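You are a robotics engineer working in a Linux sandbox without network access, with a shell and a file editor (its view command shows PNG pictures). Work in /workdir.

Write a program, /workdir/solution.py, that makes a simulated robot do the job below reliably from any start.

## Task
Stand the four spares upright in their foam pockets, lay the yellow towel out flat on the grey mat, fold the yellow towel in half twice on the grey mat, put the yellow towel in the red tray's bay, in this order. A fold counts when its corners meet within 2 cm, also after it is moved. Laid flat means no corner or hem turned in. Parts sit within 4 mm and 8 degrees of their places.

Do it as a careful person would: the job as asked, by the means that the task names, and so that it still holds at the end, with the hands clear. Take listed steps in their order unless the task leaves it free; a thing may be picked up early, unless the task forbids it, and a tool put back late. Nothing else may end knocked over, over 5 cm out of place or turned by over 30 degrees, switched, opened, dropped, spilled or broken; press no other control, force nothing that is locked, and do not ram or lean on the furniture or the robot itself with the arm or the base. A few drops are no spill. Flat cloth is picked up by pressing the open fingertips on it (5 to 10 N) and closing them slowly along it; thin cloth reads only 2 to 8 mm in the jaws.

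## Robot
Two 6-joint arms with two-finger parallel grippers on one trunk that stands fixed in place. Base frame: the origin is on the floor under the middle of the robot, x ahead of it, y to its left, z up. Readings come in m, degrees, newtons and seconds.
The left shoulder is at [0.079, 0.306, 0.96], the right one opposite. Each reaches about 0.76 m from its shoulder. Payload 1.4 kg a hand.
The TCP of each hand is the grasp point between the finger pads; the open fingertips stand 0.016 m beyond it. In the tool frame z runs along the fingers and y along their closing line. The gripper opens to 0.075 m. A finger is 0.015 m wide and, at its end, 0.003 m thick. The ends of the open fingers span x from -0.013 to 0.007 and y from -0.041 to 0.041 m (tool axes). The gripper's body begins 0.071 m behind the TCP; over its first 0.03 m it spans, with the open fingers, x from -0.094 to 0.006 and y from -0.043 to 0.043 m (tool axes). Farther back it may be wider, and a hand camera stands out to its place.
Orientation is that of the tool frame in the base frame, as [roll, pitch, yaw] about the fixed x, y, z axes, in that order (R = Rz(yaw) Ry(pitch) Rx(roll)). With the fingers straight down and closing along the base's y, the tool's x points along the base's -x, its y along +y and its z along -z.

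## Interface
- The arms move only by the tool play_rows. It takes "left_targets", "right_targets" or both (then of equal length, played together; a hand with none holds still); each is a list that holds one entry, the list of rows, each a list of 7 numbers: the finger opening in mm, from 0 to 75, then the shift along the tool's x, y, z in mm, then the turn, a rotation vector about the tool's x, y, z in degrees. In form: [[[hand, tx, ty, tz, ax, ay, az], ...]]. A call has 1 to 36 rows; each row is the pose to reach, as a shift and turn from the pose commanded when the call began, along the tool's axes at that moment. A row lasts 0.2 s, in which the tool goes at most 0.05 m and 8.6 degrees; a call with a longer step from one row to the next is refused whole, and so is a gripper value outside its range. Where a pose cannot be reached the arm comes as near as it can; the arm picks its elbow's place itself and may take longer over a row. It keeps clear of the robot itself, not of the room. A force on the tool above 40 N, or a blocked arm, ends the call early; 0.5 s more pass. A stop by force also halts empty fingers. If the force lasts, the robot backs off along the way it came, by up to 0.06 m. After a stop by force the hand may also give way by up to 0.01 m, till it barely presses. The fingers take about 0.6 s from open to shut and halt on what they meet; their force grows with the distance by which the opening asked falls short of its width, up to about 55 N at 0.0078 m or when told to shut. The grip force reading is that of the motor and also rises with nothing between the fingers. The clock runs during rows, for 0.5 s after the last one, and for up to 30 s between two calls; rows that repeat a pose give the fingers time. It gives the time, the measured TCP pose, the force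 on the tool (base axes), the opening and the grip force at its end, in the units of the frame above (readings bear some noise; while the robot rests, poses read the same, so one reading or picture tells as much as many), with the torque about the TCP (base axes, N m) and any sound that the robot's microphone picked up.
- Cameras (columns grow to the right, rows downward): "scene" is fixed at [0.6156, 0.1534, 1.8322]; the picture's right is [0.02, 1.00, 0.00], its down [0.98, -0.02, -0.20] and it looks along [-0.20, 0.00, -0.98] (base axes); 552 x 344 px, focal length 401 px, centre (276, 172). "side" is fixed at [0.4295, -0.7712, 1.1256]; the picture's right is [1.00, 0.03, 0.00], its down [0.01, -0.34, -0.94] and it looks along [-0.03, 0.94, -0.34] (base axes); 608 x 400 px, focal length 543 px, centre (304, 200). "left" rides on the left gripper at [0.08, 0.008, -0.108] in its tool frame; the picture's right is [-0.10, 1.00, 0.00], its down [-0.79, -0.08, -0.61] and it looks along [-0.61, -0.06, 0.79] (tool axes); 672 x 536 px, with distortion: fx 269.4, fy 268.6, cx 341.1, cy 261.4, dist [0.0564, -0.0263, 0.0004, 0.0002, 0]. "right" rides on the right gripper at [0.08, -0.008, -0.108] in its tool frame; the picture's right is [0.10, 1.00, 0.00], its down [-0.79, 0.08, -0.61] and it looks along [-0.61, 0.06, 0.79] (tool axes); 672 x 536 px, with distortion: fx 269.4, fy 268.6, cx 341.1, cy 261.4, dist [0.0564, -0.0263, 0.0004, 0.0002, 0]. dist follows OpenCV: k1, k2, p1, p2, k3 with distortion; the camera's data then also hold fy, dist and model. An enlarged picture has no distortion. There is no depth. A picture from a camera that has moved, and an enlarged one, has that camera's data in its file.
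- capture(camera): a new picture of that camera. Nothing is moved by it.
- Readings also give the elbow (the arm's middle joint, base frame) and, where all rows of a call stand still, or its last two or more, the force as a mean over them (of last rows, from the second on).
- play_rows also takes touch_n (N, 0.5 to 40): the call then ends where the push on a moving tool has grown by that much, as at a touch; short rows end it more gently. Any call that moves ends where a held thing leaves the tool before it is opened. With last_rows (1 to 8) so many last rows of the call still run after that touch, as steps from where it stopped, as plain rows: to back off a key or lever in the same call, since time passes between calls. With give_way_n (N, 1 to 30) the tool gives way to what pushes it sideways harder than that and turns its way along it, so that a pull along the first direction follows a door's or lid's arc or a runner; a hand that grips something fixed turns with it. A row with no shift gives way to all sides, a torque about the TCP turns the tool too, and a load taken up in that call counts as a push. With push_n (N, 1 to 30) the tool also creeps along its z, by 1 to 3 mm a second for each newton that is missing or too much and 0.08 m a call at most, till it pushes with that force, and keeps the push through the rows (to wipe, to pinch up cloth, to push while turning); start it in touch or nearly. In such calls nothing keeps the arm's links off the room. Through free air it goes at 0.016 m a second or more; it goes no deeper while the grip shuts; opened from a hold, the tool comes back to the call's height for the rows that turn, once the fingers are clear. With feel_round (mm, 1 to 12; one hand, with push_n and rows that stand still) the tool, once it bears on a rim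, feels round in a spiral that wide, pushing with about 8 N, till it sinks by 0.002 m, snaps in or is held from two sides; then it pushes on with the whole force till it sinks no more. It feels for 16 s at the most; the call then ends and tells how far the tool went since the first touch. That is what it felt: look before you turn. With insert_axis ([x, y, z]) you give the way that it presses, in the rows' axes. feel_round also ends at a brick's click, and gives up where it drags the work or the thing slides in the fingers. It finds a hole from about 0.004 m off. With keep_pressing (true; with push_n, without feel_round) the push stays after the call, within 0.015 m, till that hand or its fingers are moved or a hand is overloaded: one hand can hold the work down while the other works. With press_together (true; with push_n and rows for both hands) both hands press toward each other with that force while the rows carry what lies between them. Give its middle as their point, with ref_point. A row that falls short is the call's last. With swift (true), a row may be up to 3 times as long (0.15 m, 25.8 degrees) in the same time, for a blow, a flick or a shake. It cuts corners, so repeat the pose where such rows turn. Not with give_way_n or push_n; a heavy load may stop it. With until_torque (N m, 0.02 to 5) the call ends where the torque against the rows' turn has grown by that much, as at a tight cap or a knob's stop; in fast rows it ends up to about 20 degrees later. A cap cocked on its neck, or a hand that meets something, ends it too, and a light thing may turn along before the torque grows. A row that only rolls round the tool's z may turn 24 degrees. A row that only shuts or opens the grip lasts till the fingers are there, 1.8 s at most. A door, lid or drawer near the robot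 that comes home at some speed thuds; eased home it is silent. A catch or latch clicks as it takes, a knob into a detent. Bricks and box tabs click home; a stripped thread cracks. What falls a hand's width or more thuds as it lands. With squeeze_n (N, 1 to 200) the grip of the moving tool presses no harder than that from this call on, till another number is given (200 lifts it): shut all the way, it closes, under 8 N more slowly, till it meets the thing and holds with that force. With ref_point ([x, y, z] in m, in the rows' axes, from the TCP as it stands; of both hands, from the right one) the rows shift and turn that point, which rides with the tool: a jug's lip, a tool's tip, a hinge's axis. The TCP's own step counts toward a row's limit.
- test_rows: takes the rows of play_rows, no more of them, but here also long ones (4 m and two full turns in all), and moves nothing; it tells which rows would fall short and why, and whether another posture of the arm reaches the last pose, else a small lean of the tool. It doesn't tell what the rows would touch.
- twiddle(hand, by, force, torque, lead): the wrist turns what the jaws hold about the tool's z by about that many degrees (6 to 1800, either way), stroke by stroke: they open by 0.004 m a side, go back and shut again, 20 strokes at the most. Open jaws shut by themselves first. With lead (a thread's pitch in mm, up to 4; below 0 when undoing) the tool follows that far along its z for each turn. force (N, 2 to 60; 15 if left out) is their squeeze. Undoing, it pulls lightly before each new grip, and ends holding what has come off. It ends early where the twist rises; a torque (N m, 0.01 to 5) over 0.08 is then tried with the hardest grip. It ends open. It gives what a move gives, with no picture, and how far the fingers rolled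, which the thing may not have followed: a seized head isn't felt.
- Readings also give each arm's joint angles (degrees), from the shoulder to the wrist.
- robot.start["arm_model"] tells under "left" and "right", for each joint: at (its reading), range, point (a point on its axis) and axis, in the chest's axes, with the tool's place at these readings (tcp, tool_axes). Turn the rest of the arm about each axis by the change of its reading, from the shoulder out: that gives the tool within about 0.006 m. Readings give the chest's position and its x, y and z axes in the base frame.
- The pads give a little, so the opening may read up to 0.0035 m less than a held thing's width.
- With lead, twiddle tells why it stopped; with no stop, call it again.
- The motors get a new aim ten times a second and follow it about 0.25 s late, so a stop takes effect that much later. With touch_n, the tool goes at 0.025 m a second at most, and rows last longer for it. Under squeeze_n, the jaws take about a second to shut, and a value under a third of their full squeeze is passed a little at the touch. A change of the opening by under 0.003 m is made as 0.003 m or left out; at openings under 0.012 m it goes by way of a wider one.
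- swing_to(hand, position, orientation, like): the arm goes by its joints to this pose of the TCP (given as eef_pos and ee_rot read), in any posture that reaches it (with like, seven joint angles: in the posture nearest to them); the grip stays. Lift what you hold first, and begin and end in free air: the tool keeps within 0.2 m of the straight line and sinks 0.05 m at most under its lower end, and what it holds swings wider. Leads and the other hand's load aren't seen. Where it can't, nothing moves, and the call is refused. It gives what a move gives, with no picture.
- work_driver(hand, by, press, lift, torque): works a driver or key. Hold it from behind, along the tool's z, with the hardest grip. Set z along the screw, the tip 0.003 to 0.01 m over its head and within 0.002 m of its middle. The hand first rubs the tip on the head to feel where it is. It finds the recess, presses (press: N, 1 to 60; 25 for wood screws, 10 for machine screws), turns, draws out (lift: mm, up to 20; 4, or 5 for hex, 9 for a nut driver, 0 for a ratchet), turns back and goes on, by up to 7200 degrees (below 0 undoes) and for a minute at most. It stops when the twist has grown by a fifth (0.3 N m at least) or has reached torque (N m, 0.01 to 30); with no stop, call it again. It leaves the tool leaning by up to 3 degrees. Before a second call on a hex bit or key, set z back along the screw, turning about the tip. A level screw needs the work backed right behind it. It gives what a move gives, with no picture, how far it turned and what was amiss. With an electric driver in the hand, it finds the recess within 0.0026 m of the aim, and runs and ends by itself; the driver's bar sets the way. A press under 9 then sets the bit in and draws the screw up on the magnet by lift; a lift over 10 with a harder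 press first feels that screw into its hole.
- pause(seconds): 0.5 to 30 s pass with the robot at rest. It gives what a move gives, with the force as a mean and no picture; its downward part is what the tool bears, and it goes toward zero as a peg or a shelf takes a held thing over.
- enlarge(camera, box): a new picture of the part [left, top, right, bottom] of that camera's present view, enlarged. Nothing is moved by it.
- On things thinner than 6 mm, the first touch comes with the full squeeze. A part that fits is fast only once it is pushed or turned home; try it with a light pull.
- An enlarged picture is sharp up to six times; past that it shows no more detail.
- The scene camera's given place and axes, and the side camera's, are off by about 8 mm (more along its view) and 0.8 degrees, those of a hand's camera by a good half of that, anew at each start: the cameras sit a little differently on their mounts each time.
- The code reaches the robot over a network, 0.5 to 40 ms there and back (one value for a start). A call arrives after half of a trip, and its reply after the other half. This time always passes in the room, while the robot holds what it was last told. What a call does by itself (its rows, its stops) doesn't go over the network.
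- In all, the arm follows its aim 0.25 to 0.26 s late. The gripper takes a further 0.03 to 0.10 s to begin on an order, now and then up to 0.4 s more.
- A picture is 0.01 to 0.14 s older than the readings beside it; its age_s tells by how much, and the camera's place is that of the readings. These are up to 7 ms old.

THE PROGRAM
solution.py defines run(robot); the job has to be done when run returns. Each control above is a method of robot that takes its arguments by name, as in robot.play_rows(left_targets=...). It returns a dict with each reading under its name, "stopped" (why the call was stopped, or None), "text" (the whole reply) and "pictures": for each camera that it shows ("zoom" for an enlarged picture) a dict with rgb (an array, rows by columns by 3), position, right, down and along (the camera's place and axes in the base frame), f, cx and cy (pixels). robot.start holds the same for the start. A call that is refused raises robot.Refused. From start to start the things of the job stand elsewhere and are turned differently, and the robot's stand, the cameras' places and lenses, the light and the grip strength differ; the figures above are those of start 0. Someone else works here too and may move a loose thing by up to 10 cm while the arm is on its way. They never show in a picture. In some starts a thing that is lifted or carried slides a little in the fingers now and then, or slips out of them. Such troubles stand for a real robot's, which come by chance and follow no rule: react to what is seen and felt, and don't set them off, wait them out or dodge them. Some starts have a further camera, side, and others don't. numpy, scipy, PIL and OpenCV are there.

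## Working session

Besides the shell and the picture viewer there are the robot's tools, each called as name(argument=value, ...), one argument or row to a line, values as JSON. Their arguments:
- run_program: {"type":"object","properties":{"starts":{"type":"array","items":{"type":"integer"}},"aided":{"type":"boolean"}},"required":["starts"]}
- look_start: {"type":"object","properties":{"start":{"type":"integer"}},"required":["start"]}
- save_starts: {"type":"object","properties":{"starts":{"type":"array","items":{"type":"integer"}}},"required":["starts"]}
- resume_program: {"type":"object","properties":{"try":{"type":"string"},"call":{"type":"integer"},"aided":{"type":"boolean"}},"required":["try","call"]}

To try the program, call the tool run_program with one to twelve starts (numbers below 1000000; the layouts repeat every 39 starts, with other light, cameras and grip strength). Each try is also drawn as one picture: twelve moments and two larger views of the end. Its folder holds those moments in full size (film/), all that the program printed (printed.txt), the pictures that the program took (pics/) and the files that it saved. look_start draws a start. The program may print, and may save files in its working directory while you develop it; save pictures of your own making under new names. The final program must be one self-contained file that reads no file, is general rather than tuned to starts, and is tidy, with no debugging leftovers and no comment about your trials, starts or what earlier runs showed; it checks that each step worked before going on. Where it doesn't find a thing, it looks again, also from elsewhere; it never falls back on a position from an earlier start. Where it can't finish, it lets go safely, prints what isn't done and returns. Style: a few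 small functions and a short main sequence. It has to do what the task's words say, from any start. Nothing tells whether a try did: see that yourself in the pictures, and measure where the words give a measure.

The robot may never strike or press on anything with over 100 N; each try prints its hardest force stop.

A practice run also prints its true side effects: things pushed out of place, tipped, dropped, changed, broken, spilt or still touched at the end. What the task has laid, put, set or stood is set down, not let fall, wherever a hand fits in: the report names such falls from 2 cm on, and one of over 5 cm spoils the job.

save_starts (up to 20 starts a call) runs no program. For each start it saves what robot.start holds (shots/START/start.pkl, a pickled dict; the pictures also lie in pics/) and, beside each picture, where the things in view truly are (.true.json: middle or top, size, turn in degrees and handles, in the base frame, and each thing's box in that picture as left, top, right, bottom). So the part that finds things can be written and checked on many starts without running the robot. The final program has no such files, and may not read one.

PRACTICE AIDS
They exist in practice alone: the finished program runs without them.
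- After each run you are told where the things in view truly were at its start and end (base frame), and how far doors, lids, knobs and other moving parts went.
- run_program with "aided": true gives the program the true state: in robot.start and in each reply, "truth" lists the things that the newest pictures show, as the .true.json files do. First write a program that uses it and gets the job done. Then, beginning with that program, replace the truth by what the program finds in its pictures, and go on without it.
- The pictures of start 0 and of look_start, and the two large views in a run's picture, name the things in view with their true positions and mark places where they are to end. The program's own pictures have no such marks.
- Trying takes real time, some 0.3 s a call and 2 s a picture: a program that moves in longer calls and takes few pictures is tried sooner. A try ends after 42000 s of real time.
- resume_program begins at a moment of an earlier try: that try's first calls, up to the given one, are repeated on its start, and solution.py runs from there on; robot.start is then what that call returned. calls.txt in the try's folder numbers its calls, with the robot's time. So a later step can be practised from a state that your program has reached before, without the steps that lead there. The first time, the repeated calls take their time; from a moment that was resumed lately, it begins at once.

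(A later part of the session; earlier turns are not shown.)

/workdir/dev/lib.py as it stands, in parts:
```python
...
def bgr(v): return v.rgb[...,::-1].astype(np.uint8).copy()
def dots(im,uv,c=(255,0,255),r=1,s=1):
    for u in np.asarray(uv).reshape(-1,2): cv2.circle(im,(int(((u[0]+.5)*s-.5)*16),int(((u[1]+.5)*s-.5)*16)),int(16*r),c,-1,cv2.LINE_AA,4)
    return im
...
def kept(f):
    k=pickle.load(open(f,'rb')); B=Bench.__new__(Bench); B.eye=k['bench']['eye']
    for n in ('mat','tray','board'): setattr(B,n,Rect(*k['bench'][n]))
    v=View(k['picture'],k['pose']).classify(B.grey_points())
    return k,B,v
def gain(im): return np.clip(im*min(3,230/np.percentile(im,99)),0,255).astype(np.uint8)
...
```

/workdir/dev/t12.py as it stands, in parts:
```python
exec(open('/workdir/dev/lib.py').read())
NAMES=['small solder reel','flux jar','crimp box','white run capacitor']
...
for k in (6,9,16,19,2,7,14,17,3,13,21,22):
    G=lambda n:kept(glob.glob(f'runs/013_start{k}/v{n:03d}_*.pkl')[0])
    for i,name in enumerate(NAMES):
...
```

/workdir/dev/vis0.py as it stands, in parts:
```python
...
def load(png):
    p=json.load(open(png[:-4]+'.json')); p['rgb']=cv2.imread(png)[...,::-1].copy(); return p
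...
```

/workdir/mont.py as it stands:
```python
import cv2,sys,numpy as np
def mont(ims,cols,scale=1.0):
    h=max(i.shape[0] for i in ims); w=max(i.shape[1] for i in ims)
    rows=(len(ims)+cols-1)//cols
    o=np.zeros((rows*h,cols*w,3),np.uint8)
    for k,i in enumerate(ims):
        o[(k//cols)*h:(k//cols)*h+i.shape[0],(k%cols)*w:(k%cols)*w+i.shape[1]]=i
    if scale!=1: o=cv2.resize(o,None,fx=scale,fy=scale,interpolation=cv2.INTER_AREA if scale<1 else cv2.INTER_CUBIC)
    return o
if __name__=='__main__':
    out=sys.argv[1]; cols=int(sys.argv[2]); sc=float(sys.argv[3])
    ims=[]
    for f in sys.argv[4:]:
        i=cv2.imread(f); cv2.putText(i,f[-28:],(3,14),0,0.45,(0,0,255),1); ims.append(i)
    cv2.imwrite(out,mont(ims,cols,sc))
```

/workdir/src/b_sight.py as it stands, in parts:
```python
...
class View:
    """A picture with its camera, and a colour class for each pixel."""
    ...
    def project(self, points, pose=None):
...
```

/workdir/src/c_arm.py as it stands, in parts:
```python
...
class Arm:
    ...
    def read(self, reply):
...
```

View /workdir/v/a.png

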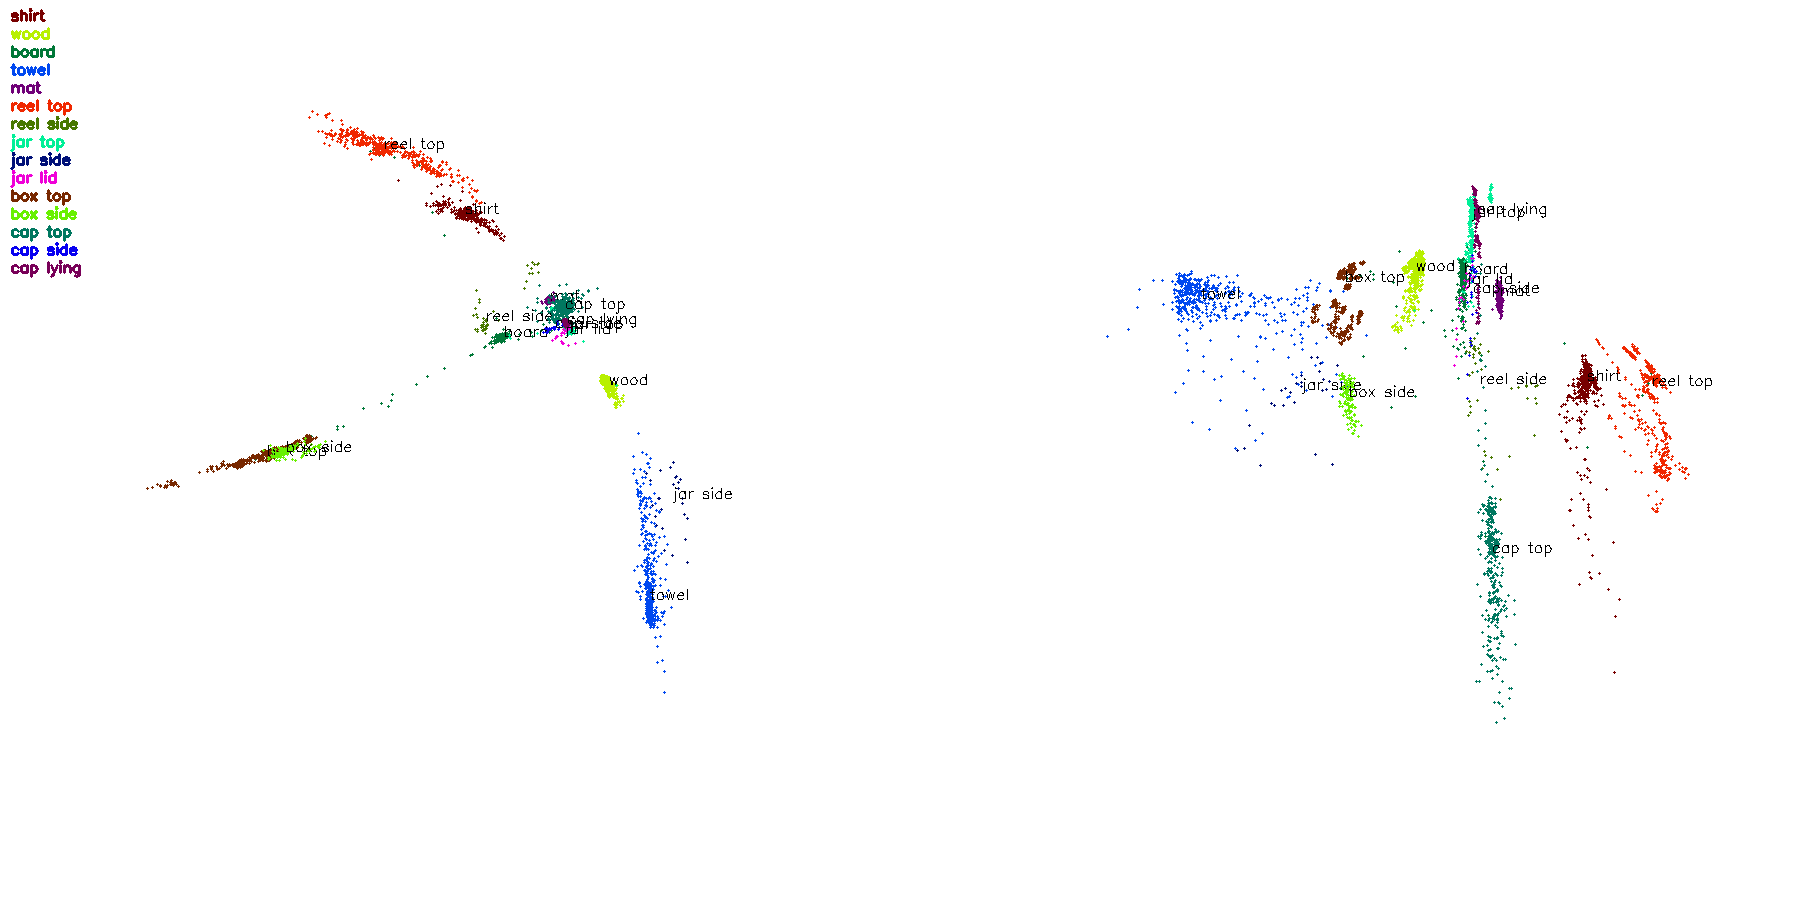

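```bash
cd /workdir; cat dev/fl.sh; sh dev/fl.sh 013_start17 013_start19 013_start7 2>/dev/null | cut -c1-260 | head -70
```

```text
for d in "$@"; do echo "== $d"; awk '/^PARAMS/{p=1; print prev; print} /^TOWEL/{prev=$0} /^STOWED/{p=0} p&&/^(TOWEL|FOLD|GLANCE|TROUBLE)/{print}' runs/$d/log.txt | sed -E 's/np.float64//g; s/d01,12,23,30,02,13=/d=/; s/ at \[[^]]*\]//; s/ area [0-9.]+//; s/ open [0-9.]+//; s/, /,/g; s/ +/ /g' | cut -c1-190; done
== 013_start17
TOWEL 57 349.3 box [280. 377.] yaw -5.0 TRUE [[90,182,3],[-175,208,6],[-211,-166,3],[63,-184,10]] d=[266,376,275,366,460,458]
PARAMS {'tab1': (0.018),'inset2': (0.06),'tab2': (0.02),'tab3': (0.028)}
GLANCE closed 364.1 [[88,185,3],[-176,208,5],[-213,-164,5],[55,-186,9]] {'left': ([-175,192,3],0.0078),'right': ([-209,-151,4],0.007)}
GLANCE lifted 366.0 [[88,185,3],[-156,205,34],[-194,-162,33],[56,-186,9]] {'left': ([-157,191,32],0.0024),'right': ([-190,-151,32],0.0027)}
FOLD left start [-173,206,3] end [91,178,3] [87,182,3] a [-159,191,0] b [66,173,0] w 0.0024
FOLD right start [-210,-165,3] end [62,-183,3] [54,-187,3] a [-193,-153,0] b [34,-174,0] w 0.0027
GLANCE placed 372.6 [[94,181,3],[68,185,19],[39,-182,14],[62,-184,14]] {'left': ([66,171,18],0.0024),'right': ([40,-171,14],0.0027)}
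TOWEL 70 383.5 box [142. 384.] yaw -4.5 TRUE [[92,184,3],[81,186,16],[54,-188,13],[65,-183,10]] d=[11,374,12,367,373,368]
GLANCE closed 394.8 [[93,195,3],[81,194,21],[52,-178,11],[64,-177,10]] {'left': ([31,187,11],0.0071)}
GLANCE lifted 396.5 [[79,192,19],[72,182,40],[52,-178,11],[64,-177,10]] {'left': ([27,165,36],0.0055)}
FOLD left start [90,182,3] end [63,-183,3] [62,-177,3] a [30,169,0] b [5,-150,0] w 0.0055
GLANCE placed 404.1 [[61,-156,38],[54,-163,46],[57,-188,10],[69,-186,8]] {'left': ([12,-153,28],0.0057)}
TOWEL 78 412.9 box [142. 201.] yaw -2.9 TRUE [[62,-186,23],[52,-201,14],[56,-189,9],[68,-187,4]] d=[18,13,12,6,7,21]
GLANCE closed 426.1 [[56,-182,22],[46,-198,13],[50,-186,9],[62,-185,4]] {'right': ([-48,-96,13],0.0083)}
GLANCE hanging 434.4 [[152,-381,65],[81,-408,67],[63,-392,54],[47,-380,26]] {'right': ([72,-329,160],0.0077)}
GLANCE placed 440.9 [[107,-379,24],[76,-405,7],[51,-394,12],[49,-399,7]] {'right': ([-9,-330,37],0.0076)}
TOWEL 85 449.0 box [170. 163.] yaw -9.6 TRUE [[89,-387,7],[59,-416,7],[34,-403,13],[32,-409,7]] d=[42,28,6,62,58,28]
== 013_start19
TOWEL 60 374.5 box [280. 378.] yaw 1.6 TRUE [[176,194,7],[-95,190,5],[-89,-187,3],[186,-180,9]] d=[271,377,275,374,464,465]
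PARAMS {'tab1': (0.018),'inset2': (0.04),'tab2': (0.02),'tab3': (0.036)}
GLANCE closed 389.0 [[171,195,7],[-94,190,4],[-87,-186,5],[173,-182,9]] {'left': ([-95,179,5],0.0064),'right': ([-85,-175,1],0.0084)}
GLANCE lifted 390.7 [[171,195,7],[-72,191,30],[-62,-188,28],[173,-182,9]] {'left': ([-73,179,35],0.0028),'right': ([-63,-178,25],0.0024)}
FOLD left start [-93,189,3] end [174,194,3] [170,194,3] a [-79,176,0] b [151,183,0] w 0.0028
FOLD right start [-88,-184,3] end [186,-178,3] [173,-179,3] a [-72,-170,0] b [152,-168,0] w 0.0024
GLANCE placed 397.5 [[181,189,10],[154,200,8],[154,-178,16],[174,-182,8]] {'left': ([152,186,16],0.0028),'right': ([155,-170,16],0.0024)}
TOWEL 73 407.7 box [142. 381.] yaw -1.4 TRUE [[186,190,7],[169,189,14],[174,-176,16],[175,-181,10]] d=[17,365,5,371,366,370]
GLANCE closed 420.8 [[186,195,5],[171,192,19],[173,-175,15],[174,-180,10]] {'left': ([153,189,13],0.0076)}
GLANCE lifted 422.7 [[186,171,30],[170,170,41],[173,-175,15],[174,-180,10]] {'left': ([153,169,37],0.0056)}
FOLD left start [185,188,3] end [175,-178,3] [174,-177,3] a [145,172,0] b [136,-155,0] w 0.0056
GLANCE placed 429.8 [[170,-149,24],[154,-150,31],[181,-192,13],[183,-197,7]] {'left': ([140,-151,22],0.0064)}
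TOWEL 81 443.4 box [145. 206.] yaw -3.0 TRUE [[165,-168,21],[147,-183,15],[173,-202,14],[174,-207,9]] d=[23,32,5,40,35,36]
GLANCE closed 457.2 [[161,-170,21],[141,-184,15],[162,-207,13],[166,-211,8]] {'right': ([72,-102,8],0.0082)}
GLANCE hanging 463.5 [[128,-389,84],[112,-401,94],[64,-398,55],[43,-374,21]] {'right': ([87,-329,171],0.008)}
GLANCE placed 467.0 [[81,-393,44],[60,-407,38],[40,-397,12],[34,-389,7]] {'right': ([-9,-332,27],0.0078)}
TOWEL 88 475.4 box [147. 179.] yaw -1.4 TRUE [[75,-401,30],[52,-414,24],[34,-400,12],[28,-391,7]] d=[26,23,11,48,41,33]
== 013_start7
TOWEL 56 335.7 box [283. 379.] yaw -1.7 TRUE [[-174,180,3],[99,170,3],[89,-195,6],[-188,-196,3]] d=[273,365,277,376,458,465]
PARAMS {'tab1': (0.018),'inset2': (0.06),'tab2': (0.026),'tab3': (0.036)}
GLANCE closed 349.4 [[-174,181,1],[94,174,3],[80,-200,6],[-187,-196,6]] {'left': ([-173,166,5],0.0078),'right': ([-186,-184,4],0.0065)}
GLANCE lifted 351.2 [[-166,174,22],[94,174,3],[80,-200,6],[-167,-197,35]] {'left': ([-154,164,35],0.0017),'right': ([-166,-185,34],0.0024)}
FOLD left start [-171,179,3] end [97,168,3] [92,171,3] a [-156,165,0] b [71,160,0] w 0.0017
FOLD right start [-186,-196,3] end [86,-196,3] [78,-200,3] a [-170,-183,0] b [57,-189,0] w 0.0024
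GLANCE placed 358.3 [[77,171,5],[93,176,3],[88,-197,4],[59,-199,14]] {'left': ([75,160,12],0.0017),'right': ([57,-187,15],0.0024)}
TOWEL 69 369.2 box [141. 380.] yaw -0.9 TRUE [[80,173,9],[91,176,3],[87,-197,6],[76,-192,18]] d=[11,373,12,365,370,368]
GLANCE closed 381.2 [[88,179,10],[90,184,3],[87,-190,6],[75,-186,18]] {'left': ([33,165,12],0.0054)}
GLANCE lifted 383.0 [[88,166,40],[83,177,20],[87,-190,6],[75,-186,18]] {'left': ([36,146,43],0.0054)}
FOLD left start [90,173,3] end [84,-197,3] [85,-191,3] a [28,151,0] b [24,-163,0] w 0.0054
GLANCE placed 390.5 [[86,-175,43],[82,-164,44],[93,-210,6],[83,-206,15]] {'left': ([31,-164,22],0.0037)}
TOWEL 77 404.5 box [145. 190.] yaw 2.0 TRUE [[87,-210,28],[89,-201,26],[93,-210,4],[84,-208,12]] d=[9,10,9,4,6,9]
GLANCE closed 417.8 [[79,-212,30],[83,-202,27],[86,-212,5],[76,-211,12]] {'right': ([-16,-121,11],0.0088)}
GLANCE hanging 423.8 [[75,-412,61],[104,-399,65],[68,-372,21],[63,-404,62]] {'right': ([79,-332,169],0.0085)}
GLANCE placed 427.1 [[79,-429,13],[97,-406,15],[58,-404,7],[56,-423,9]] {'right': ([-13,-332,29],0.0082)}
TOWEL 84 434.2 box [158. 193.] yaw -12.5 TRUE [[29,-430,13],[53,-413,19],[16,-401,7],[10,-420,9]] d=[29,39,20,21,32,44]
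```

```bash
cd /workdir; python3 - <<'EOF'
import glob,os,re,collections
R=collections.defaultdict(list)
for d in sorted(glob.glob('runs/*')):
    try:
        t=float(open(d+'/calls.txt').read().strip().split('\n')[-1].split()[1])
    except Exception as e: continue
    fs=[os.path.getmtime(f) for f in glob.glob(d+'/*') if os.path.isfile(f)]
    R[d.split('/')[1][:3]].append((d.split('start')[1],round(t),round(max(fs)-min(fs))))
for k,v in R.items(): print(k,v)
EOF
ls -la --time-style=full-iso runs/013_start6 | head -20; nproc
```

```text
003 [('0', 3, 1798585380)]
004 [('0', 28, 1798585933)]
005 [('12', 28, 1798586231), ('19', 23, 1798586204), ('9', 24, 1798586182)]
006 [('0', 34, 1798586520), ('1', 40, 1798586491), ('14', 34, 1798586521), ('17', 35, 1798586478), ('2', 34, 1798586522), ('3', 38, 1798586538), ('4', 35, 1798586473), ('5', 37, 1798586531), ('6', 36, 1798586482), ('7', 36, 1798586523), ('8', 36, 1798586478), ('9', 36, 1798586482)]
007 [('1', 27, 1798587096), ('12', 28, 1798587242), ('19', 33, 1798587244), ('5', 30, 1798587261), ('9', 22, 1798587124)]
008 [('1', 14, 1798587487), ('12', 13, 1798587491), ('19', 11, 1798587460), ('3', 10, 1798587464), ('4', 9, 1798587461), ('9', 9, 1798587459)]
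009 [('1', 13, 1798589728), ('11', 23, 1798589848), ('12', 13, 1798589803), ('14', 19, 1798589787), ('16', 28, 1798589948), ('19', 20, 1798589972), ('24', 18, 1798589816), ('3', 24, 1798590017), ('4', 18, 1798589747), ('5', 20, 1798589879), ('6', 16, 1798589834), ('9', 20, 1798589904)]
010 [('12', 35, 1798590740), ('19', 36, 1798590748), ('5', 46, 1798590878), ('9', 38, 1798590832)]
011 [('0', 135, 1798592509), ('16', 47, 1798591872), ('17', 48, 1798591872), ('6', 56, 1798591933)]
012 [('14', 279, 1798598137), ('16', 272, 1798598209), ('17', 748, 1798602417), ('19', 722, 1798602546), ('2', 677, 1798602018), ('6', 300, 1798598423), ('7', 384, 1798599005), ('9', 289, 1798598534)]
013 [('13', 33, 1798605260), ('14', 427, 1798609586), ('16', 602, 1798611002), ('17', 449, 1798609206), ('19', 476, 1798609577), ('2', 494, 1798610185), ('21', 35, 1798605316), ('22', 33, 1798605207), ('3', 37, 1798605219), ('6', 509, 1798610500), ('7', 434, 1798609193), ('9', 415, 1798608973)]
total 57988
drwxr-xr-x  4 agent agent    4096 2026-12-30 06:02:17.205610501 +0000 .
drwxr-xr-x 70 agent agent    4096 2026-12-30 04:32:32.817413706 +0000 ..
-rw-r--r--  1 agent agent    5725 1970-01-01 00:00:00.000000000 +0000 calls.txt
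drwxr-xr-x  2 agent agent    4096 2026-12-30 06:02:17.173610500 +0000 film
-rw-r--r--  1 agent agent 1437923 1970-01-01 00:00:00.000000000 +0000 film.png
-rw-r--r--  1 agent agent   42960 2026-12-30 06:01:40.077609144 +0000 log.txt
drwxr-xr-x  2 agent agent    4096 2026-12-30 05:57:35.643271472 +0000 pics
-rw-r--r--  1 agent agent       0 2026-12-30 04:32:17.104305561 +0000 printed.txt
-rw-r--r--  1 agent agent    1733 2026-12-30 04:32:16.518749166 +0000 solution.py
-rw-r--r--  1 agent agent 1084764 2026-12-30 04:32:55.039947410 +0000 v001_left.pkl
-rw-r--r--  1 agent agent 1084764 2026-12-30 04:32:56.996295943 +0000 v002_right.pkl
-rw-r--r--  1 agent agent 1085153 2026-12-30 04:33:05.793664649 +0000 v003_left.pkl
-rw-r--r--  1 agent agent 1085153 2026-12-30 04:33:07.793834059 +0000 v004_right.pkl
-rw-r--r--  1 agent agent 1085153 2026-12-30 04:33:16.687095189 +0000 v005_left.pkl
-rw-r--r--  1 agent agent 1085153 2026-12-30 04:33:18.868896199 +0000 v006_right.pkl
-rw-r--r--  1 agent agent  574092 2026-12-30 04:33:33.856237886 +0000 v007_zoom.pkl
-rw-r--r--  1 agent agent  574092 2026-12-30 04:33:34.788898790 +0000 v008_zoom.pkl
-rw-r--r--  1 agent agent  574092 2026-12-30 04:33:35.850976747 +0000 v009_zoom.pkl
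-rw-r--r--  1 agent agent  574092 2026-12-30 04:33:36.825000219 +0000 v010_zoom.pkl
2
```

```bash
cd /workdir; python3 - <<'EOF'
import glob,os,re,pickle
for d in ['runs/013_start6','runs/013_start7','runs/013_start16','runs/012_start17','runs/011_start0']:
    out=[]
    fs=sorted(glob.glob(d+'/v*.pkl'))
    if not fs: print(d,'none'); continue
    t0=os.path.getmtime(d+'/solution.py')
    for f in fs[::4]:
        out.append((round(pickle.load(open(f,'rb'))['t']),round(os.path.getmtime(f)-t0)))
    print(d,out)
EOF
```

```text
runs/013_start6 [(11, 39), (15, 60), (19, 79), (24, 100), (29, 122), (32, 139), (39, 168), (63, 451), (105, 1035), (173, 1879), (193, 2088), (212, 2227), (266, 2785), (305, 3101), (346, 3502), (389, 4005), (421, 4418), (450, 4777)]
runs/013_start7 [(10, 42), (15, 64), (19, 84), (24, 104), (29, 128), (32, 143), (38, 168), (76, 663), (113, 1141), (152, 1606), (188, 2038), (231, 2425), (268, 2689), (299, 2942), (343, 3233), (349, 3292), (356, 3363), (369, 3440), (383, 3529), (404, 3702), (424, 3934)]
runs/013_start16 [(11, 46), (15, 70), (20, 91), (26, 113), (33, 146), (36, 166), (44, 196), (73, 578), (112, 1146), (152, 1558), (187, 1889), (216, 2203), (261, 2551), (269, 2607), (275, 2690), (288, 2766), (304, 2864), (324, 3038), (344, 3195), (355, 3300), (385, 3546), (403, 3710), (432, 4079), (449, 4298), (474, 4604), (505, 4961), (518, 5114), (570, 5635)]
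runs/012_start17 [(12, 36), (20, 60), (52, 247), (85, 478), (110, 666), (132, 750), (168, 1054), (205, 1384), (227, 1622), (260, 1831), (298, 2213), (331, 2481), (370, 2807), (406, 3107), (458, 3554), (493, 3918), (512, 4156), (541, 4313), (565, 4544), (598, 4869), (634, 5154), (669, 5389), (710, 5742), (735, 5976), (742, 6047)]
runs/011_start0 [(13, 40), (20, 61), (34, 147), (50, 292), (59, 389), (77, 450), (87, 532), (103, 650), (120, 808)]
```

```bash
cd /workdir; grep FINGERS runs/013_start*/log.txt | sed 's/runs.013_//; s/log.txt:FINGERS//'; cat > dev/t13.py <<'EOF'
exec(open('/workdir/dev/lib.py').read())
ims=[]
for k in (19,2,7,14,17,3,13,21):
    for n in (1,3,5,2,4,6):
        f=glob.glob(f'runs/013_start{k}/v{n:03d}_*.pkl')[0]; K,B,v=kept(f); im=gain(bgr(v))
        h=f.split('_')[-1][:-4]; p,R=K['arms'][h]['reading']; w=View(K['picture'])
        dots(im,w.project([p+R@[0.007,s*0.039,0] for s in (-1,1)]),(0,0,255),2)
        im=im[190:400,210:470].copy(); cv2.putText(im,f"{k}:{n}",(3,14),0,0.5,(0,0,255),1); ims.append(im)
cv2.imwrite('v/a.png',mont(ims,6))
EOF
python3 dev/t13.py
```

```text
start13/ left [[12.9, 5.7, -17.2], [2.4, 3.0, -8.8], [9.7, -1.7, -8.0]]
start13/ right [[2.4, -2.0, -0.4], [2.2, -2.2, -0.4], [1.7, -2.1, -0.4]]
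start14/ left [[1.5, -3.8, -0.9], [1.6, -3.7, -0.5], [1.7, -3.6, -0.8]]
start14/ right [[-7.9, -4.5, 2.9], [-9.3, -3.2, 3.4], [-8.7, -4.0, 3.3]]
start16/ left [[1.4, 1.2, -3.2], [1.6, 1.2, -3.3], [16.2, -2.0, -15.8]]
start16/ right [[-3.7, 0.5, -7.4], [-3.9, 1.2, -6.8], [-3.5, 0.2, -7.3]]
start17/ left [[7.8, -5.6, -8.3], [7.5, -5.5, -7.2], [8.3, -5.6, -7.7]]
start17/ right [[2.0, 0.1, -1.7], [2.4, -0.2, -0.6], [2.6, -0.2, -1.2]]
start19/ left [[-1.4, -0.9, -0.5], [7.5, 4.9, -14.4], [10.4, -1.4, -5.7]]
start19/ right [[-5.5, -2.7, 10.1], [-1.2, -1.4, 4.1], [-1.3, -1.3, 2.8]]
start2/ left [[-2.6, 3.2, -3.3], [10.4, 6.8, -13.5], [12.7, 0.9, -13.2]]
start2/ right [[1.7, -1.9, -5.9], [2.3, -0.2, -5.1], [2.1, -0.7, -4.9]]
start21/ left [[-9.1, -2.2, -3.6], [6.7, 4.4, -18.6], [-9.0, -2.3, -3.6]]
start21/ right [[3.4, 2.6, -0.4], [3.8, 2.2, -0.3], [3.5, 2.4, 0.2]]
start22/ left [[0.4, -2.8, -10.1], [17.3, 3.4, -23.8], [0.5, -3.1, -10.1]]
start22/ right [[-12.4, 3.1, 4.1], [-12.4, 1.6, 2.7], [-12.6, 2.3, 2.8]]
start3/ left [[-2.5, -2.1, 0.4], [-2.2, -2.3, 0.6], [11.6, 6.4, -20.4]]
start3/ right [[-0.8, -1.7, 3.1], [-1.9, -0.8, 2.3], [-2.4, -1.8, 1.3]]
start6/ left [[-2.4, -4.6, 4.5], [-2.7, -4.9, 4.2], [-2.9, -4.5, 3.8]]
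start6/ right [[0.3, -1.5, 11.6], [-5.5, -3.9, 5.4], [-6.0, -3.9, 4.8]]
start7/ left [[-8.6, -0.2, 3.9], [-5.4, 2.0, -0.5], [10.0, -2.3, -8.9]]
start7/ right [[-4.6, 1.2, 0.3], [-4.8, 1.2, 0.5], [-3.7, 0.3, 1.3]]
start9/ left [[3.1, 2.0, -7.3], [2.9, 1.5, -7.2], [12.9, 1.2, -10.5]]
start9/ right [[2.7, -0.8, 2.3], [2.2, -1.5, 2.3], [2.2, -0.7, 2.1]]
```

View /workdir/v/a.png

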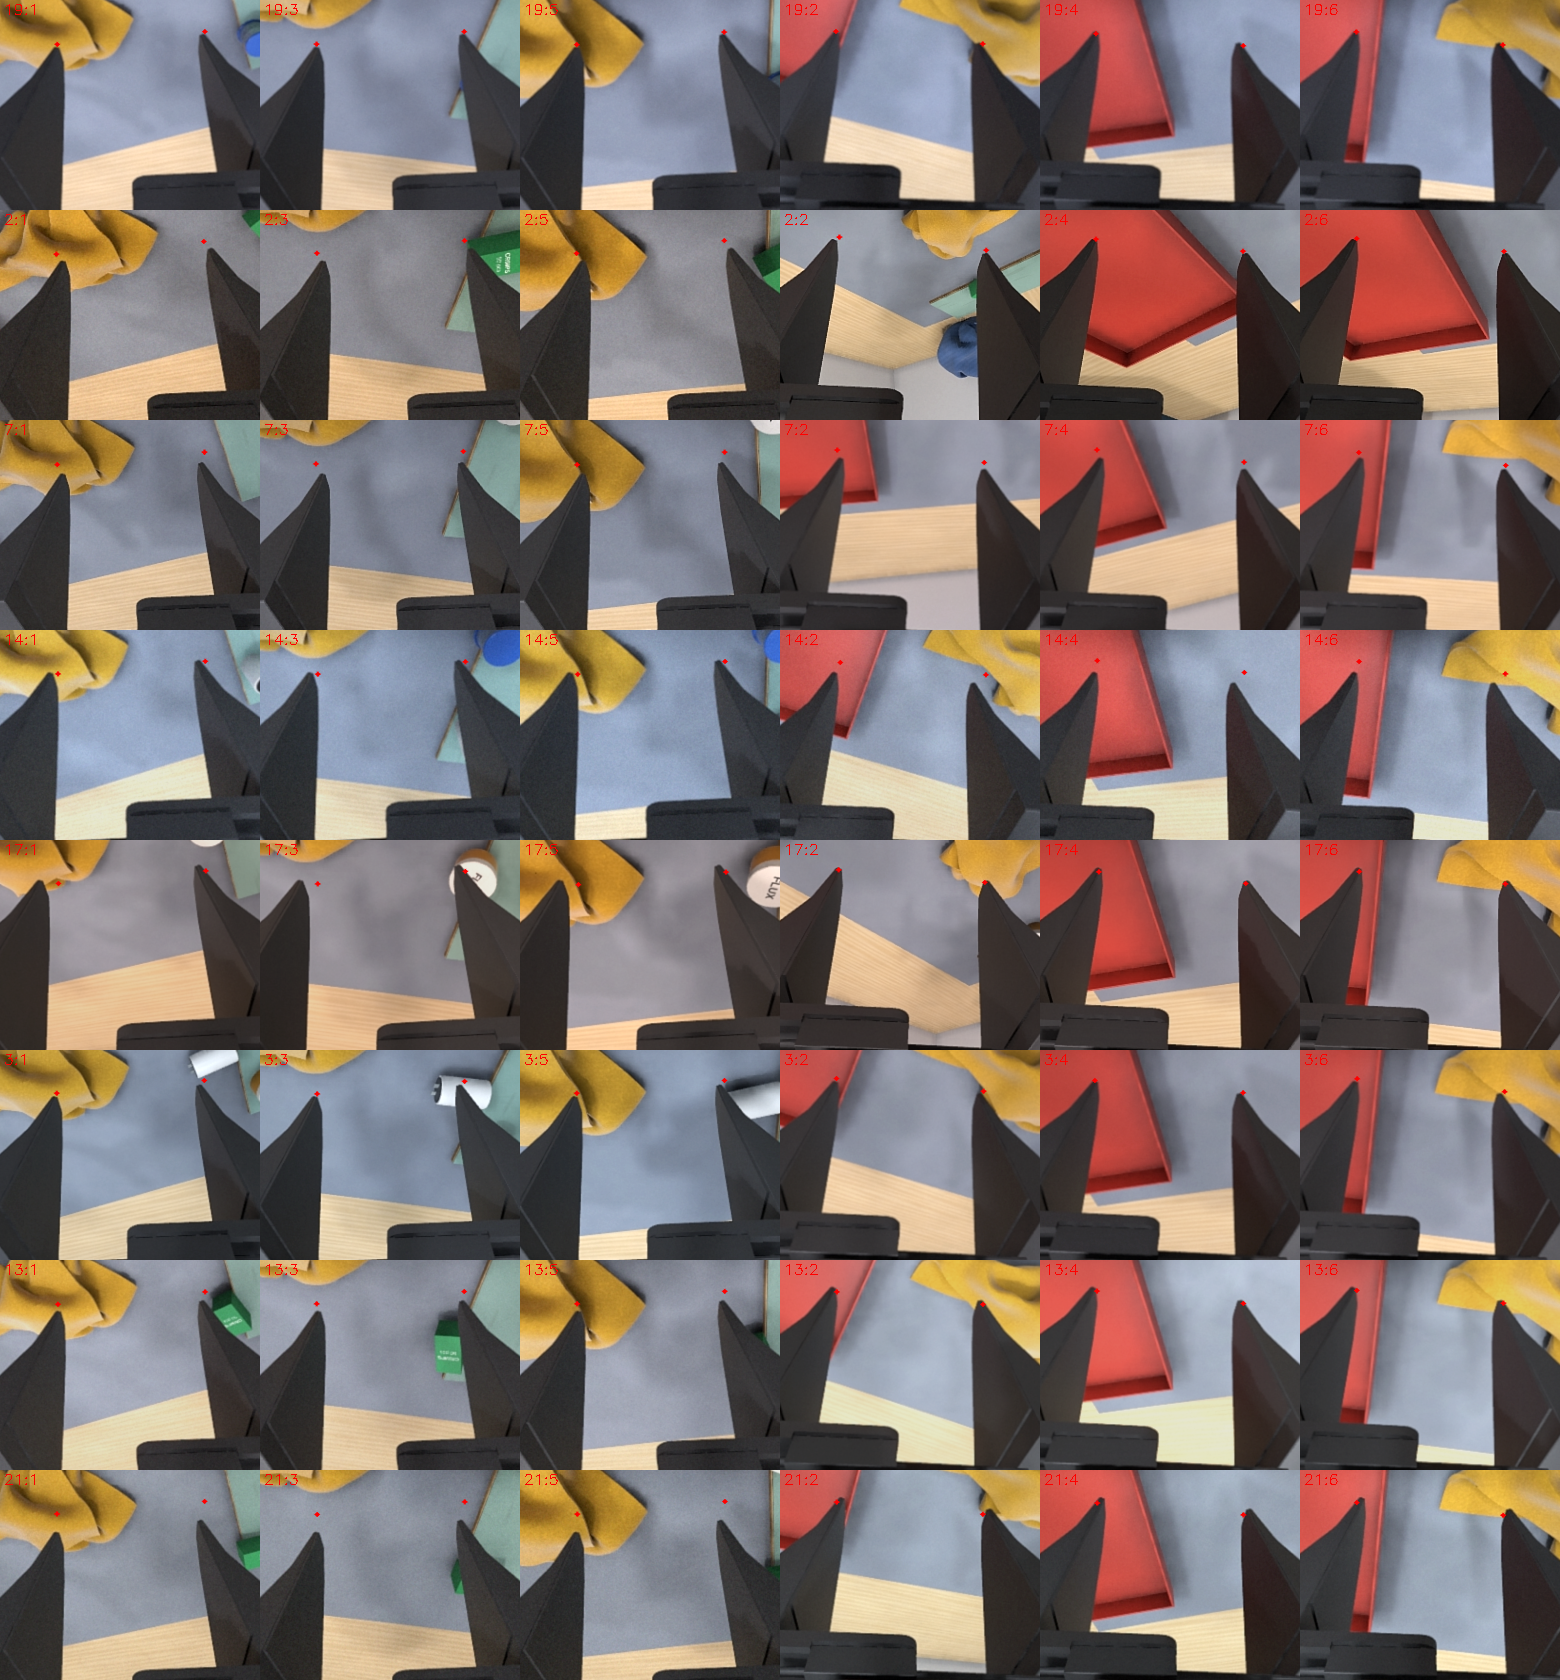

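```bash
cd /workdir; grep -l "push_n" runs/*/solution.py dev/*.py | head; grep -l "swing_to" runs/*/solution.py dev/*.py | head; grep -n "push_n\|swing_to" dev/*.py runs/00[3-9]_start{0,1,9,12}/solution.py runs/010_start9/solution.py 2>/dev/null | cut -c1-260 | head -20; grep -h STOP runs/01[23]*/log.txt | cut -c1-130 | sort | uniq -c | sort -rn | head -20; python3 - <<'EOF'
import pickle
s=pickle.load(open('/workdir/shots/0/start.pkl','rb')); print(s.keys()); print(s['text'][:1500]); print(s['arm_model']['right'])
EOF
```

```text
runs/004_start0/solution.py
dev/mot.py
runs/006_start0/solution.py
runs/006_start1/solution.py
runs/006_start14/solution.py
runs/006_start17/solution.py
runs/006_start2/solution.py
runs/006_start3/solution.py
runs/006_start4/solution.py
runs/006_start5/solution.py
runs/006_start6/solution.py
runs/006_start7/solution.py
dev/mot.py:168:        b.grip(hs,w,4,push_n=force); b.show('press',hs)
dev/mot.py:169:        opt['push_n']=force
runs/004_start0/solution.py:14:    b.grip('right',0,8,push_n=6); b.show('pinch',['right']); print(b.last['text'])
runs/004_start0/solution.py:22:    b.grip('left',0,8,push_n=6); b.show('pinch',['left']); b.cap('left')
runs/006_start0/solution.py:13:        b.last=robot.swing_to(hand=h,position=p,orientation=[180,0,180]); b.cmd[h]=(np.array(p),DOWN.copy()); rec('swing'); print(b.last['text'][:200])
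runs/006_start1/solution.py:13:        b.last=robot.swing_to(hand=h,position=p,orientation=[180,0,180]); b.cmd[h]=(np.array(p),DOWN.copy()); rec('swing'); print(b.last['text'][:200])
runs/006_start9/solution.py:13:        b.last=robot.swing_to(hand=h,position=p,orientation=[180,0,180]); b.cmd[h]=(np.array(p),DOWN.copy()); rec('swing'); print(b.last['text'][:200])
      2 STOP stopped in row 5 (right hand): the held thing left the tool; the commanded pose is now the measured one
      2 STOP stopped in row 28 (right hand): the arm was blocked (hand on something outside); the commanded pose is now the
      2 STOP stopped in row 27 (right hand): the arm was blocked (hand on something outside); the commanded pose is now the
      2 STOP stopped in row 13 (right hand): the arm was blocked; the commanded pose is now the measured one
      1 STOP stopped in row 8 (left hand): the held thing left the tool; the commanded pose is now the measured one
      1 STOP stopped in row 8 (left hand): the force on the tool passed its limit at 47 N (the readings are from after the 
      1 STOP stopped in row 7 (right hand): the held thing left the tool; the commanded pose is now the measured one
      1 STOP stopped in row 7 (right hand): the force on the tool passed its limit at 47 N (the readings are from after the
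      1 STOP stopped in row 7 (right hand): the arm was blocked; the commanded pose is now the measured one
      1 STOP stopped in row 6 (left hand): the held thing left the tool; the commanded pose is now the measured one
      1 STOP stopped in row 4 (right hand): the arm was blocked; the commanded pose is now the measured one
      1 STOP stopped in row 4 (left hand): the force on the tool passed its limit at 40 N (the readings are from after the 
      1 STOP stopped in row 29 (right hand): the arm was blocked; the commanded pose is now the measured one
      1 STOP stopped in row 29 (right hand): the arm was blocked (hand on something outside); the commanded pose is now the
      1 STOP stopped in row 24 (right hand): the force on the tool passed its limit at 41 N (the readings are from after th
      1 STOP stopped in row 21 (right hand): the force on the tool passed its limit at 43 N (the readings are from after th
      1 STOP stopped in row 12 (right hand): the arm was blocked; the commanded pose is now the measured one
      1 STOP stopped in row 12 (left hand): the arm was blocked; the commanded pose is now the measured one
      1 STOP stopped in row 1 (right hand): the held thing left the tool; the commanded pose is now the measured one
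      1 STOP stopped in row 1 (right hand): the force on the tool passed its limit at 40 N (the readings are from after the
dict_keys(['stopped', 'text', 't', 'left_eef_pos', 'left_ee_rot', 'left_force', 'left_wrist_torque', 'left_grip_width', 'left_gripper_force', 'left_joint angles', 'left_elbow', 'right_eef_pos', 'right_ee_rot', 'right_force', 'right_wrist_torque', 'right_grip_width', 'right_gripper_force', 'right_joint angles', 'right_elbow', 'chest position', 'chest axes', 'pictures', 'arm_model'])
t: 0.0
left_eef_pos: [0.3107, 0.3947, 0.9524]
left_ee_rot: [179.3, 0.3, 179.0]
left_force: [-0.1, -1.0, 0.0]
left_wrist_torque: [0.02, 0.0, -0.02]
left_grip_width: 0.075
left_gripper_force: 0.1
left_joint angles: [-17.4, 8.0, 0.0, 102.2, 69.3, 90.6, -18.4]
left_elbow: [0.1139, 0.317, 1.2211]
right_eef_pos: [0.2692, 0.022, 0.9538]
right_ee_rot: [179.5, -0.2, -179.2]
right_force: [-0.5, 0.6, 0.6]
right_wrist_torque: [-0.02, -0.03, -0.02]
right_grip_width: 0.075
right_gripper_force: 0.0
right_joint angles: [51.7, 31.3, 0.0, 70.6, 77.9, 89.5, 50.9]
right_elbow: [0.157, -0.177, 1.1861]
chest position: [0.0001, -0.0, 0.96]
chest axes: [[1.0, 0.0, 0.0], [0.0, 1.0, 0.0], [0.0, 0.0, 1.0]]
{'at': [51.7, 31.27, 0.0, 70.56, 77.95, 89.53, 50.93], 'range': [[-148.0, 173.0], [-88.0, 118.0], [0.0, 0.0], [2.0, 175.0], [-88.0, 88.0], [2.0, 178.0], [-118.0, 118.0]], 'point': [[0.06, -0.3, -0.0409], [0.0724, -0.2843, 0.0], [0.0724, -0.2843, 0.0], [0.1573, -0.1767, 0.2256], [0.3136, 0.0211, 0.2341], [0.3383, 0.0523, 0.1603], [0.3136, 0.0216, 0.1248]], 'axis': [[0.0, 0.0, 1.0], [-0.7847, 0.6198, 0.0], [0.0, 0.0, 0.0], [-0.7847, 0.6198, 0.0], [-0.7847, 0.6198, 0.0], [-0.6198, -0.7847, -0.0038], [-0.0041, 0.0081, -1.0]], 'slides': [False, False, False, False, False, False, False], 'tcp': [0.2691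, 0.022, -0.006], 'tool_axes': [[-0.9999, -0.0134, 0.004], [-0.0133, 0.9999, 0.0081], [-0.0041, 0.0081, -1.0]]}
```

```bash
cd /workdir; cat runs/004_start0/solution.py | cut -c1-220; cut -c1-330 runs/004_start0/printed.txt | head -70; head -c 900 runs/006_start0/printed.txt
```

```text
import sys; sys.path.insert(0,'/workdir/dev')
from mot import *
def run(robot):
    b=Bot(robot); T={t['name']:t for t in robot.start['truth']}
    t0=time.time()
    C=np.array(T['yellow towel']['own_corners'])
    # right: corner 2 lying flat ; left: corner 3 on top
    pr=C[2]+[-0.008,0.015,0]; pl=C[3]+[-0.012,-0.010,0]
    Rr=ori(35,20,0); Rl=ori(-10,10,0)
    b.go(right=(pr+[0,0,0.08],Rr)); b.show('above',['right']); b.cap('right')
    b.go(right=(pr+[0,0,0.035],Rr),grip=40); b.show('above2',['right']); b.cap('right')
    b.go(right=(pr+[0,0,-0.01],Rr),touch_n=4); b.show('touch',['right']); print(b.last['text'])
    b.cap('right'); b.cap('side')
    b.grip('right',0,8,push_n=6); b.show('pinch',['right']); print(b.last['text'])
    b.cap('right')
    b.cmd['right']=b.pose('right')
    b.go(right=(b.cmd['right'][0]+[0,0,0.04],None)); b.show('lift',['right']); b.cap('right'); b.cap('side')
    print(b.truth.get('yellow towel'), time.time()-t0)
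    C=np.array(b.truth['yellow towel']['own_corners']); pl=C[3]+[-0.012,-0.010,0]
    b.go(left=(pl+[0,0,0.08],Rl),grip=40); b.show('above',['left']); b.cap('left')
    b.go(left=(pl+[0,0,-0.03],Rl),touch_n=4); b.show('touch',['left']); b.cap('left')
    b.grip('left',0,8,push_n=6); b.show('pinch',['left']); b.cap('left')
    b.cmd['left']=b.pose('left')
    b.go(left=(b.cmd['left'][0]+[0,0,0.06],None)); b.show('lift',['left']); b.cap('left'); b.cap('side')
    print(b.truth.get('yellow towel'), time.time()-t0)
    b.go(left=([0.47,0.27,1.08],ori(0,50)),right=([0.47,0.03,1.08],ori(30,50))); b.show('up'); b.cap('side'); b.cap('scene');b.cap('left');b.cap('right')
    print(b.truth.get('yellow towel'), time.time()-t0)
above t=2.2 right p=[0.4969 0.0316 0.8239] e=[-7.1 -4.4  5.9] r=[-0.6  0.7 -2.1] F=[-4.6, -4.3, -1.3] w=0.075 g=0.0 stop=None
above2 t=3.1 right p=[0.5034 0.036  0.7868] e=[-0.6 -0.  13.8] r=[-0.4 -0.1 -0.3] F=[0.4, 0.7, 0.8] w=0.04 g=0.1 stop=None
touch t=5.7 right p=[0.5085 0.041  0.7593] e=[0. 0. 0.] r=[0. 0. 0.] F=[-0.6, -0.3, 3.4] w=0.04 g=0.0 stop=stopped in row 2 (right hand): the force on the tool changed by as much as was asked; the commanded pose now lies on the row's line, as far along as the tool got
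t: 5.7
left_eef_pos: [0.3109, 0.3945, 0.9524]
left_ee_rot: [179.3, 0.3, 178.9]
left_force: [0.8, -0.1, -0.2]
left_wrist_torque: [0.01, 0.0, -0.01]
left_grip_width: 0.075
left_gripper_force: 0.1
left_joint angles: [-17.3, 8.0, 0.0, 102.2, 69.3, 90.6, -18.4]
left_elbow: [0.1139, 0.317, 1.2211]
right_eef_pos: [0.5085, 0.041, 0.7593]
right_ee_rot: [-179.8, 21.7, -145.1]
right_force: [-0.6, -0.3, 3.4]
right_wrist_torque: [0.09, 0.01, 0.01]
right_grip_width: 0.04
right_gripper_force: 0.0
right_joint angles: [37.4, 70.3, 0.0, 44.9, 43.1, 91.1, 2.3]
right_elbow: [0.2731, -0.1371, 1.0489]
right joints allow a turn about the tool's z of: [110.0, -120.0]
chest position: [-0.0, -0.0, 0.96]
chest axes: [[1.0, 0.0, 0.0001], [0.0, 1.0, 0.0], [-0.0001, 0.0, 1.0]]
stopped in row 2 (right hand): the force on the tool changed by as much as was asked; the commanded pose now lies on the row's line, as far along as the tool got
pinch t=13.4 right p=[0.5322 0.0622 0.7575] e=[23.7 21.2 -1.8] r=[ 3.2 -2.9  0.1] F=[-7.0, -5.3, 7.5] w=0.0018 g=54.2 stop=None
t: 13.4
left_eef_pos: [0.3109, 0.3945, 0.9524]
left_ee_rot: [179.3, 0.3, 178.9]
left_force: [-0.9, -0.2, 0.7]
left_mean force: [-0.11, -0.07, -0.03]
left_wrist_torque: [-0.02, -0.03, 0.0]
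left_grip_width: 0.075
left_gripper_force: 0.1
left_joint angles: [-17.3, 8.0, 0.0, 102.2, 69.3, 90.6, -18.4]
left_elbow: [0.1139, 0.317, 1.2211]
right_eef_pos: [0.5322, 0.0622, 0.7575]
right_ee_rot: [179.1, 25.9, -145.4]
right_force: [-7.0, -5.3, 7.5]
right_mean force: [-5.8, -4.25, 5.44]
right_wrist_torque: [0.04, 0.03, 0.01]
right_grip_width: 0.0018
right_gripper_force: 54.2
right_joint angles: [37.4, 78.3, 0.0, 30.1, 45.7, 90.3, 2.5]
right_elbow: [0.2811, -0.1309, 1.0128]
right joints allow a turn about the tool's z of: [110.0, -120.0]
chest position: [-0.0, -0.0, 0.96]
chest axes: [[1.0, 0.0, 0.0002], [0.0, 1.0, 0.0], [-0.0002, 0.0, 1.0]]
lift t=14.3 right p=[0.5288 0.0582 0.7708] e=[ -3.4  -4.  -26.7] r=[-1.4  1.4 -0.2] F=[-4.6, -2.3, 1.7] w=0.0018 g=54.6 stop=None
{'name': 'yellow towel', 'centre': [0.479, 0.169, 0.757], 'corners': [[0.516, 0.287, 0.741], [0.395, 0.236, 0.745], [0.499, 0.03, 0.754], [0.534, 0.058, 0.749]], 'top_z': 0.802, 'own_corners': [[0.492, 0.258, 0.738], [0.549, 0.166, 0.738], [0.523, 0.05, 0.756], [0.528, 0.234, 0.766]], 'lies_open': 0.26} 68.7627158164978
above t=16.7 left p=[0.5132 0.227  0.8526] e=[-2.8  3.   6.6] r=[ 0.2 -0.3 -0.5] F=[-4.5, 1.0, -1.1] w=0.04 g=0.1 stop=None
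touch t=21.8 left p=[0.5246 0.2252 0.7643] e=[0. 0. 0.] r=[0. 0. 0.] F=[0.1, 0.7, 2.4] w=0.04 g=0.1 stop=stopped in row 4 (left hand): the force on the tool changed by as much as was asked; the commanded pose now lies on the row's line, as far along as the tool got
pinch t=24.4 left p=[0.5278 0.2232 0.7614] e=[0. 0. 0.] r=[0. 0. 0.] F=[-0.3, -0.1, 3.7] w=0.0062 g=2.6 stop=stopped in row 7 (left hand): the held thing left the tool; the commanded pose is now the measured one
lift t=25.4 left p=[0.5283 0.2229 0.8027] e=[  0.5  -0.3 -18.7] r=[-0.   0.4 -0. ] F=[-0.6, -0.2, -0.8] w=0.0035 g=55.3 stop=None
{'name': 'yellow towel', 'centre': [0.488, 0.176, 0.757], 'corners': [[0.569, 0.269, 0.747], [0.396, 0.256, 0.746], [0.508, 0.028, 0.758], [0.523, 0.033, 0.757]], 'top_z': 0.809, 'own_corners': [[0.578, 0.258, 0.738], [0.555, 0.174, 0.738], [0.52, 0.047, 0.758], [0.53, 0.225, 0.809]], 'lies_open': 0.3} 155.41948199272156
up t=27.7 left p=[0.4669 0.2635 1.0729] e=[-3.1 -6.5 -7.1] r=[ 0.2  1.7 -2. ] F=[1.1, -1.6, 2.8] w=0.0035 g=53.9 stop=None
up t=27.7 right p=[0.4777 0.0378 1.0426] e=[  7.7   7.8 -37.4] r=[-2.4  3.3  0.6] F=[0.0, -1.7, -2.1] w=0.0018 g=55.1 stop=None
{'name': 'yellow towel', 'centre': [0.483, 0.209, 0.969], 'corners': [[0.446, 0.309, 0.939], [0.463, 0.039, 1.022], [0.489, 0.041, 1.023], [0.552, 0.31, 0.884]], 'top_z': 1.079, 'own_corners': [[0.531, 0.307, 1.033], [0.552, 0.31, 0.884], [0.476, 0.034, 1.025], [0.464, 0.262, 1.075]], 'lies_open': 0.22} 176.99435091018677
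t: 0.8
left_eef_pos: [0.3235, 0.363, 0.9071]
left_ee_rot: [179.8, -1.4, 178.2]
left_force: [0.8, 1.2, -0.3]
left_wrist_torque: [0.05, 0.08, -0.09]
left_grip_width: 0.075
left_gripper_force: 0.1
left_j
t: 1.9
left_eef_pos: [0.331, 0.3626, 0.9047]
left_ee_rot: [179.5, 0.4, 179.6]
left_force: [0.3, 0.7, 0.7]
left_wrist_torque: [0.0, 0.04, -0.02]
left_grip_width: 0.075
left_gripper_force: 0.1
left_join
124.44520568847656
```

```bash
cd /workdir; cat > dev/t14.py <<'EOF'
exec(open('/workdir/dev/lib.py').read())
def raw(v):
    light=np.log(cv2.GaussianBlur(v.rgb,(0,0),0.8)+4); return np.dstack([light[...,0]-light[...,1],light[...,2]-light[...,1],light[...,1]])
for k in (6,9,16,19,2,7,14,17,3,21):
    for h in ('left','right','zoom'):
        G=[]
        for f in sorted(glob.glob(f'runs/013_start{k}/v*_{h}.pkl'))[:14]:
            K,B,w=kept(f); G.append((raw(w)-w.tone)[0,0])
        G=np.array(G); print(k,h,len(G),np.median(G,0).round(2),(G-np.median(G,0)).min(0).round(2),(G-np.median(G,0)).max(0).round(2))
EOF
python3 dev/t14.py
```

```text
6 left 12 [-0.04  0.09  5.01] [-0.   -0.   -0.11] [0.  0.  0.1]
6 right 14 [-0.04  0.08  5.1 ] [-0.   -0.   -0.12] [0.01 0.01 0.09]
6 zoom 14 [-0.05  0.07  5.03] [-0.   -0.   -0.27] [0.01 0.01 0.02]
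9 left 14 [-0.07  0.08  4.13] [-0.   -0.01 -0.27] [0.   0.   0.08]
9 right 14 [-0.07  0.06  4.84] [-0.   -0.03 -0.6 ] [0.03 0.   0.14]
9 zoom 14 [0.   0.07 4.95] [-0.05 -0.06 -0.13] [0.03 0.01 0.54]
16 left 14 [0.02 0.04 5.11] [-0.07 -0.   -0.21] [0.   0.04 0.11]
16 right 14 [-0.01  0.05  5.23] [-0.   -0.   -0.09] [0.01 0.   0.06]
16 zoom 14 [-0.04  0.1   5.11] [-0.01 -0.02 -0.25] [0.01 0.01 0.04]
19 left 14 [-0.05  0.14  4.93] [-0.   -0.06 -0.35] [0.01 0.01 0.11]
19 right 14 [-0.08  0.16  4.99] [-0.   -0.01 -0.56] [0.02 0.01 0.13]
19 zoom 14 [-0.06  0.13  4.91] [-0.   -0.05 -0.14] [0.01 0.01 0.05]
2 left 14 [0.01 0.04 4.82] [-0.06 -0.   -0.24] [0.   0.04 0.08]
2 right 14 [-0.03  0.06  4.98] [-0.  -0.  -0.1] [0.01 0.   0.09]
2 zoom 14 [-0.02  0.08  4.88] [-0.03 -0.06 -0.22] [0.03 0.   0.64]
7 left 14 [-0.04  0.1   4.9 ] [-0.   -0.   -0.12] [0.   0.01 0.14]
7 right 14 [-0.01  0.09  4.95] [-0.   -0.   -0.14] [0.01 0.   0.14]
7 zoom 14 [-0.06  0.11  4.94] [-0.01 -0.03 -0.08] [0.01 0.01 0.03]
14 left 14 [-0.11  0.15  5.08] [-0.   -0.07 -0.18] [0.06 0.   0.12]
14 right 14 [-0.08  0.12  5.26] [-0.   -0.   -0.29] [0.01 0.   0.1 ]
14 zoom 14 [-0.07  0.1   4.04] [-0.   -0.02 -0.18] [0.02 0.01 0.86]
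17 left 14 [0.04 0.04 5.06] [-0.   -0.   -0.15] [0.   0.   0.11]
17 right 14 [0.01 0.07 5.05] [-0.06 -0.   -0.15] [0.   0.01 0.1 ]
17 zoom 14 [0.01 0.06 4.98] [-0.06 -0.   -0.43] [0.01 0.02 0.03]
3 left 7 [-0.09  0.12  4.93] [-0.   -0.   -0.13] [0.   0.01 0.11]
3 right 5 [-0.03  0.1   4.91] [-0.   -0.   -0.11] [0.01 0.01 0.02]
3 zoom 6 [-0.06  0.13  4.92] [-0.   -0.   -0.06] [0.   0.01 0.04]
21 left 7 [-0.04  0.07  4.96] [-0.   -0.   -0.09] [0.   0.   0.09]
21 right 5 [-0.07  0.09  5.  ] [-0.   -0.   -0.07] [0.01 0.   0.08]
21 zoom 6 [-0.04  0.05  4.85] [-0.01 -0.   -0.02] [0.   0.03 0.05]
```

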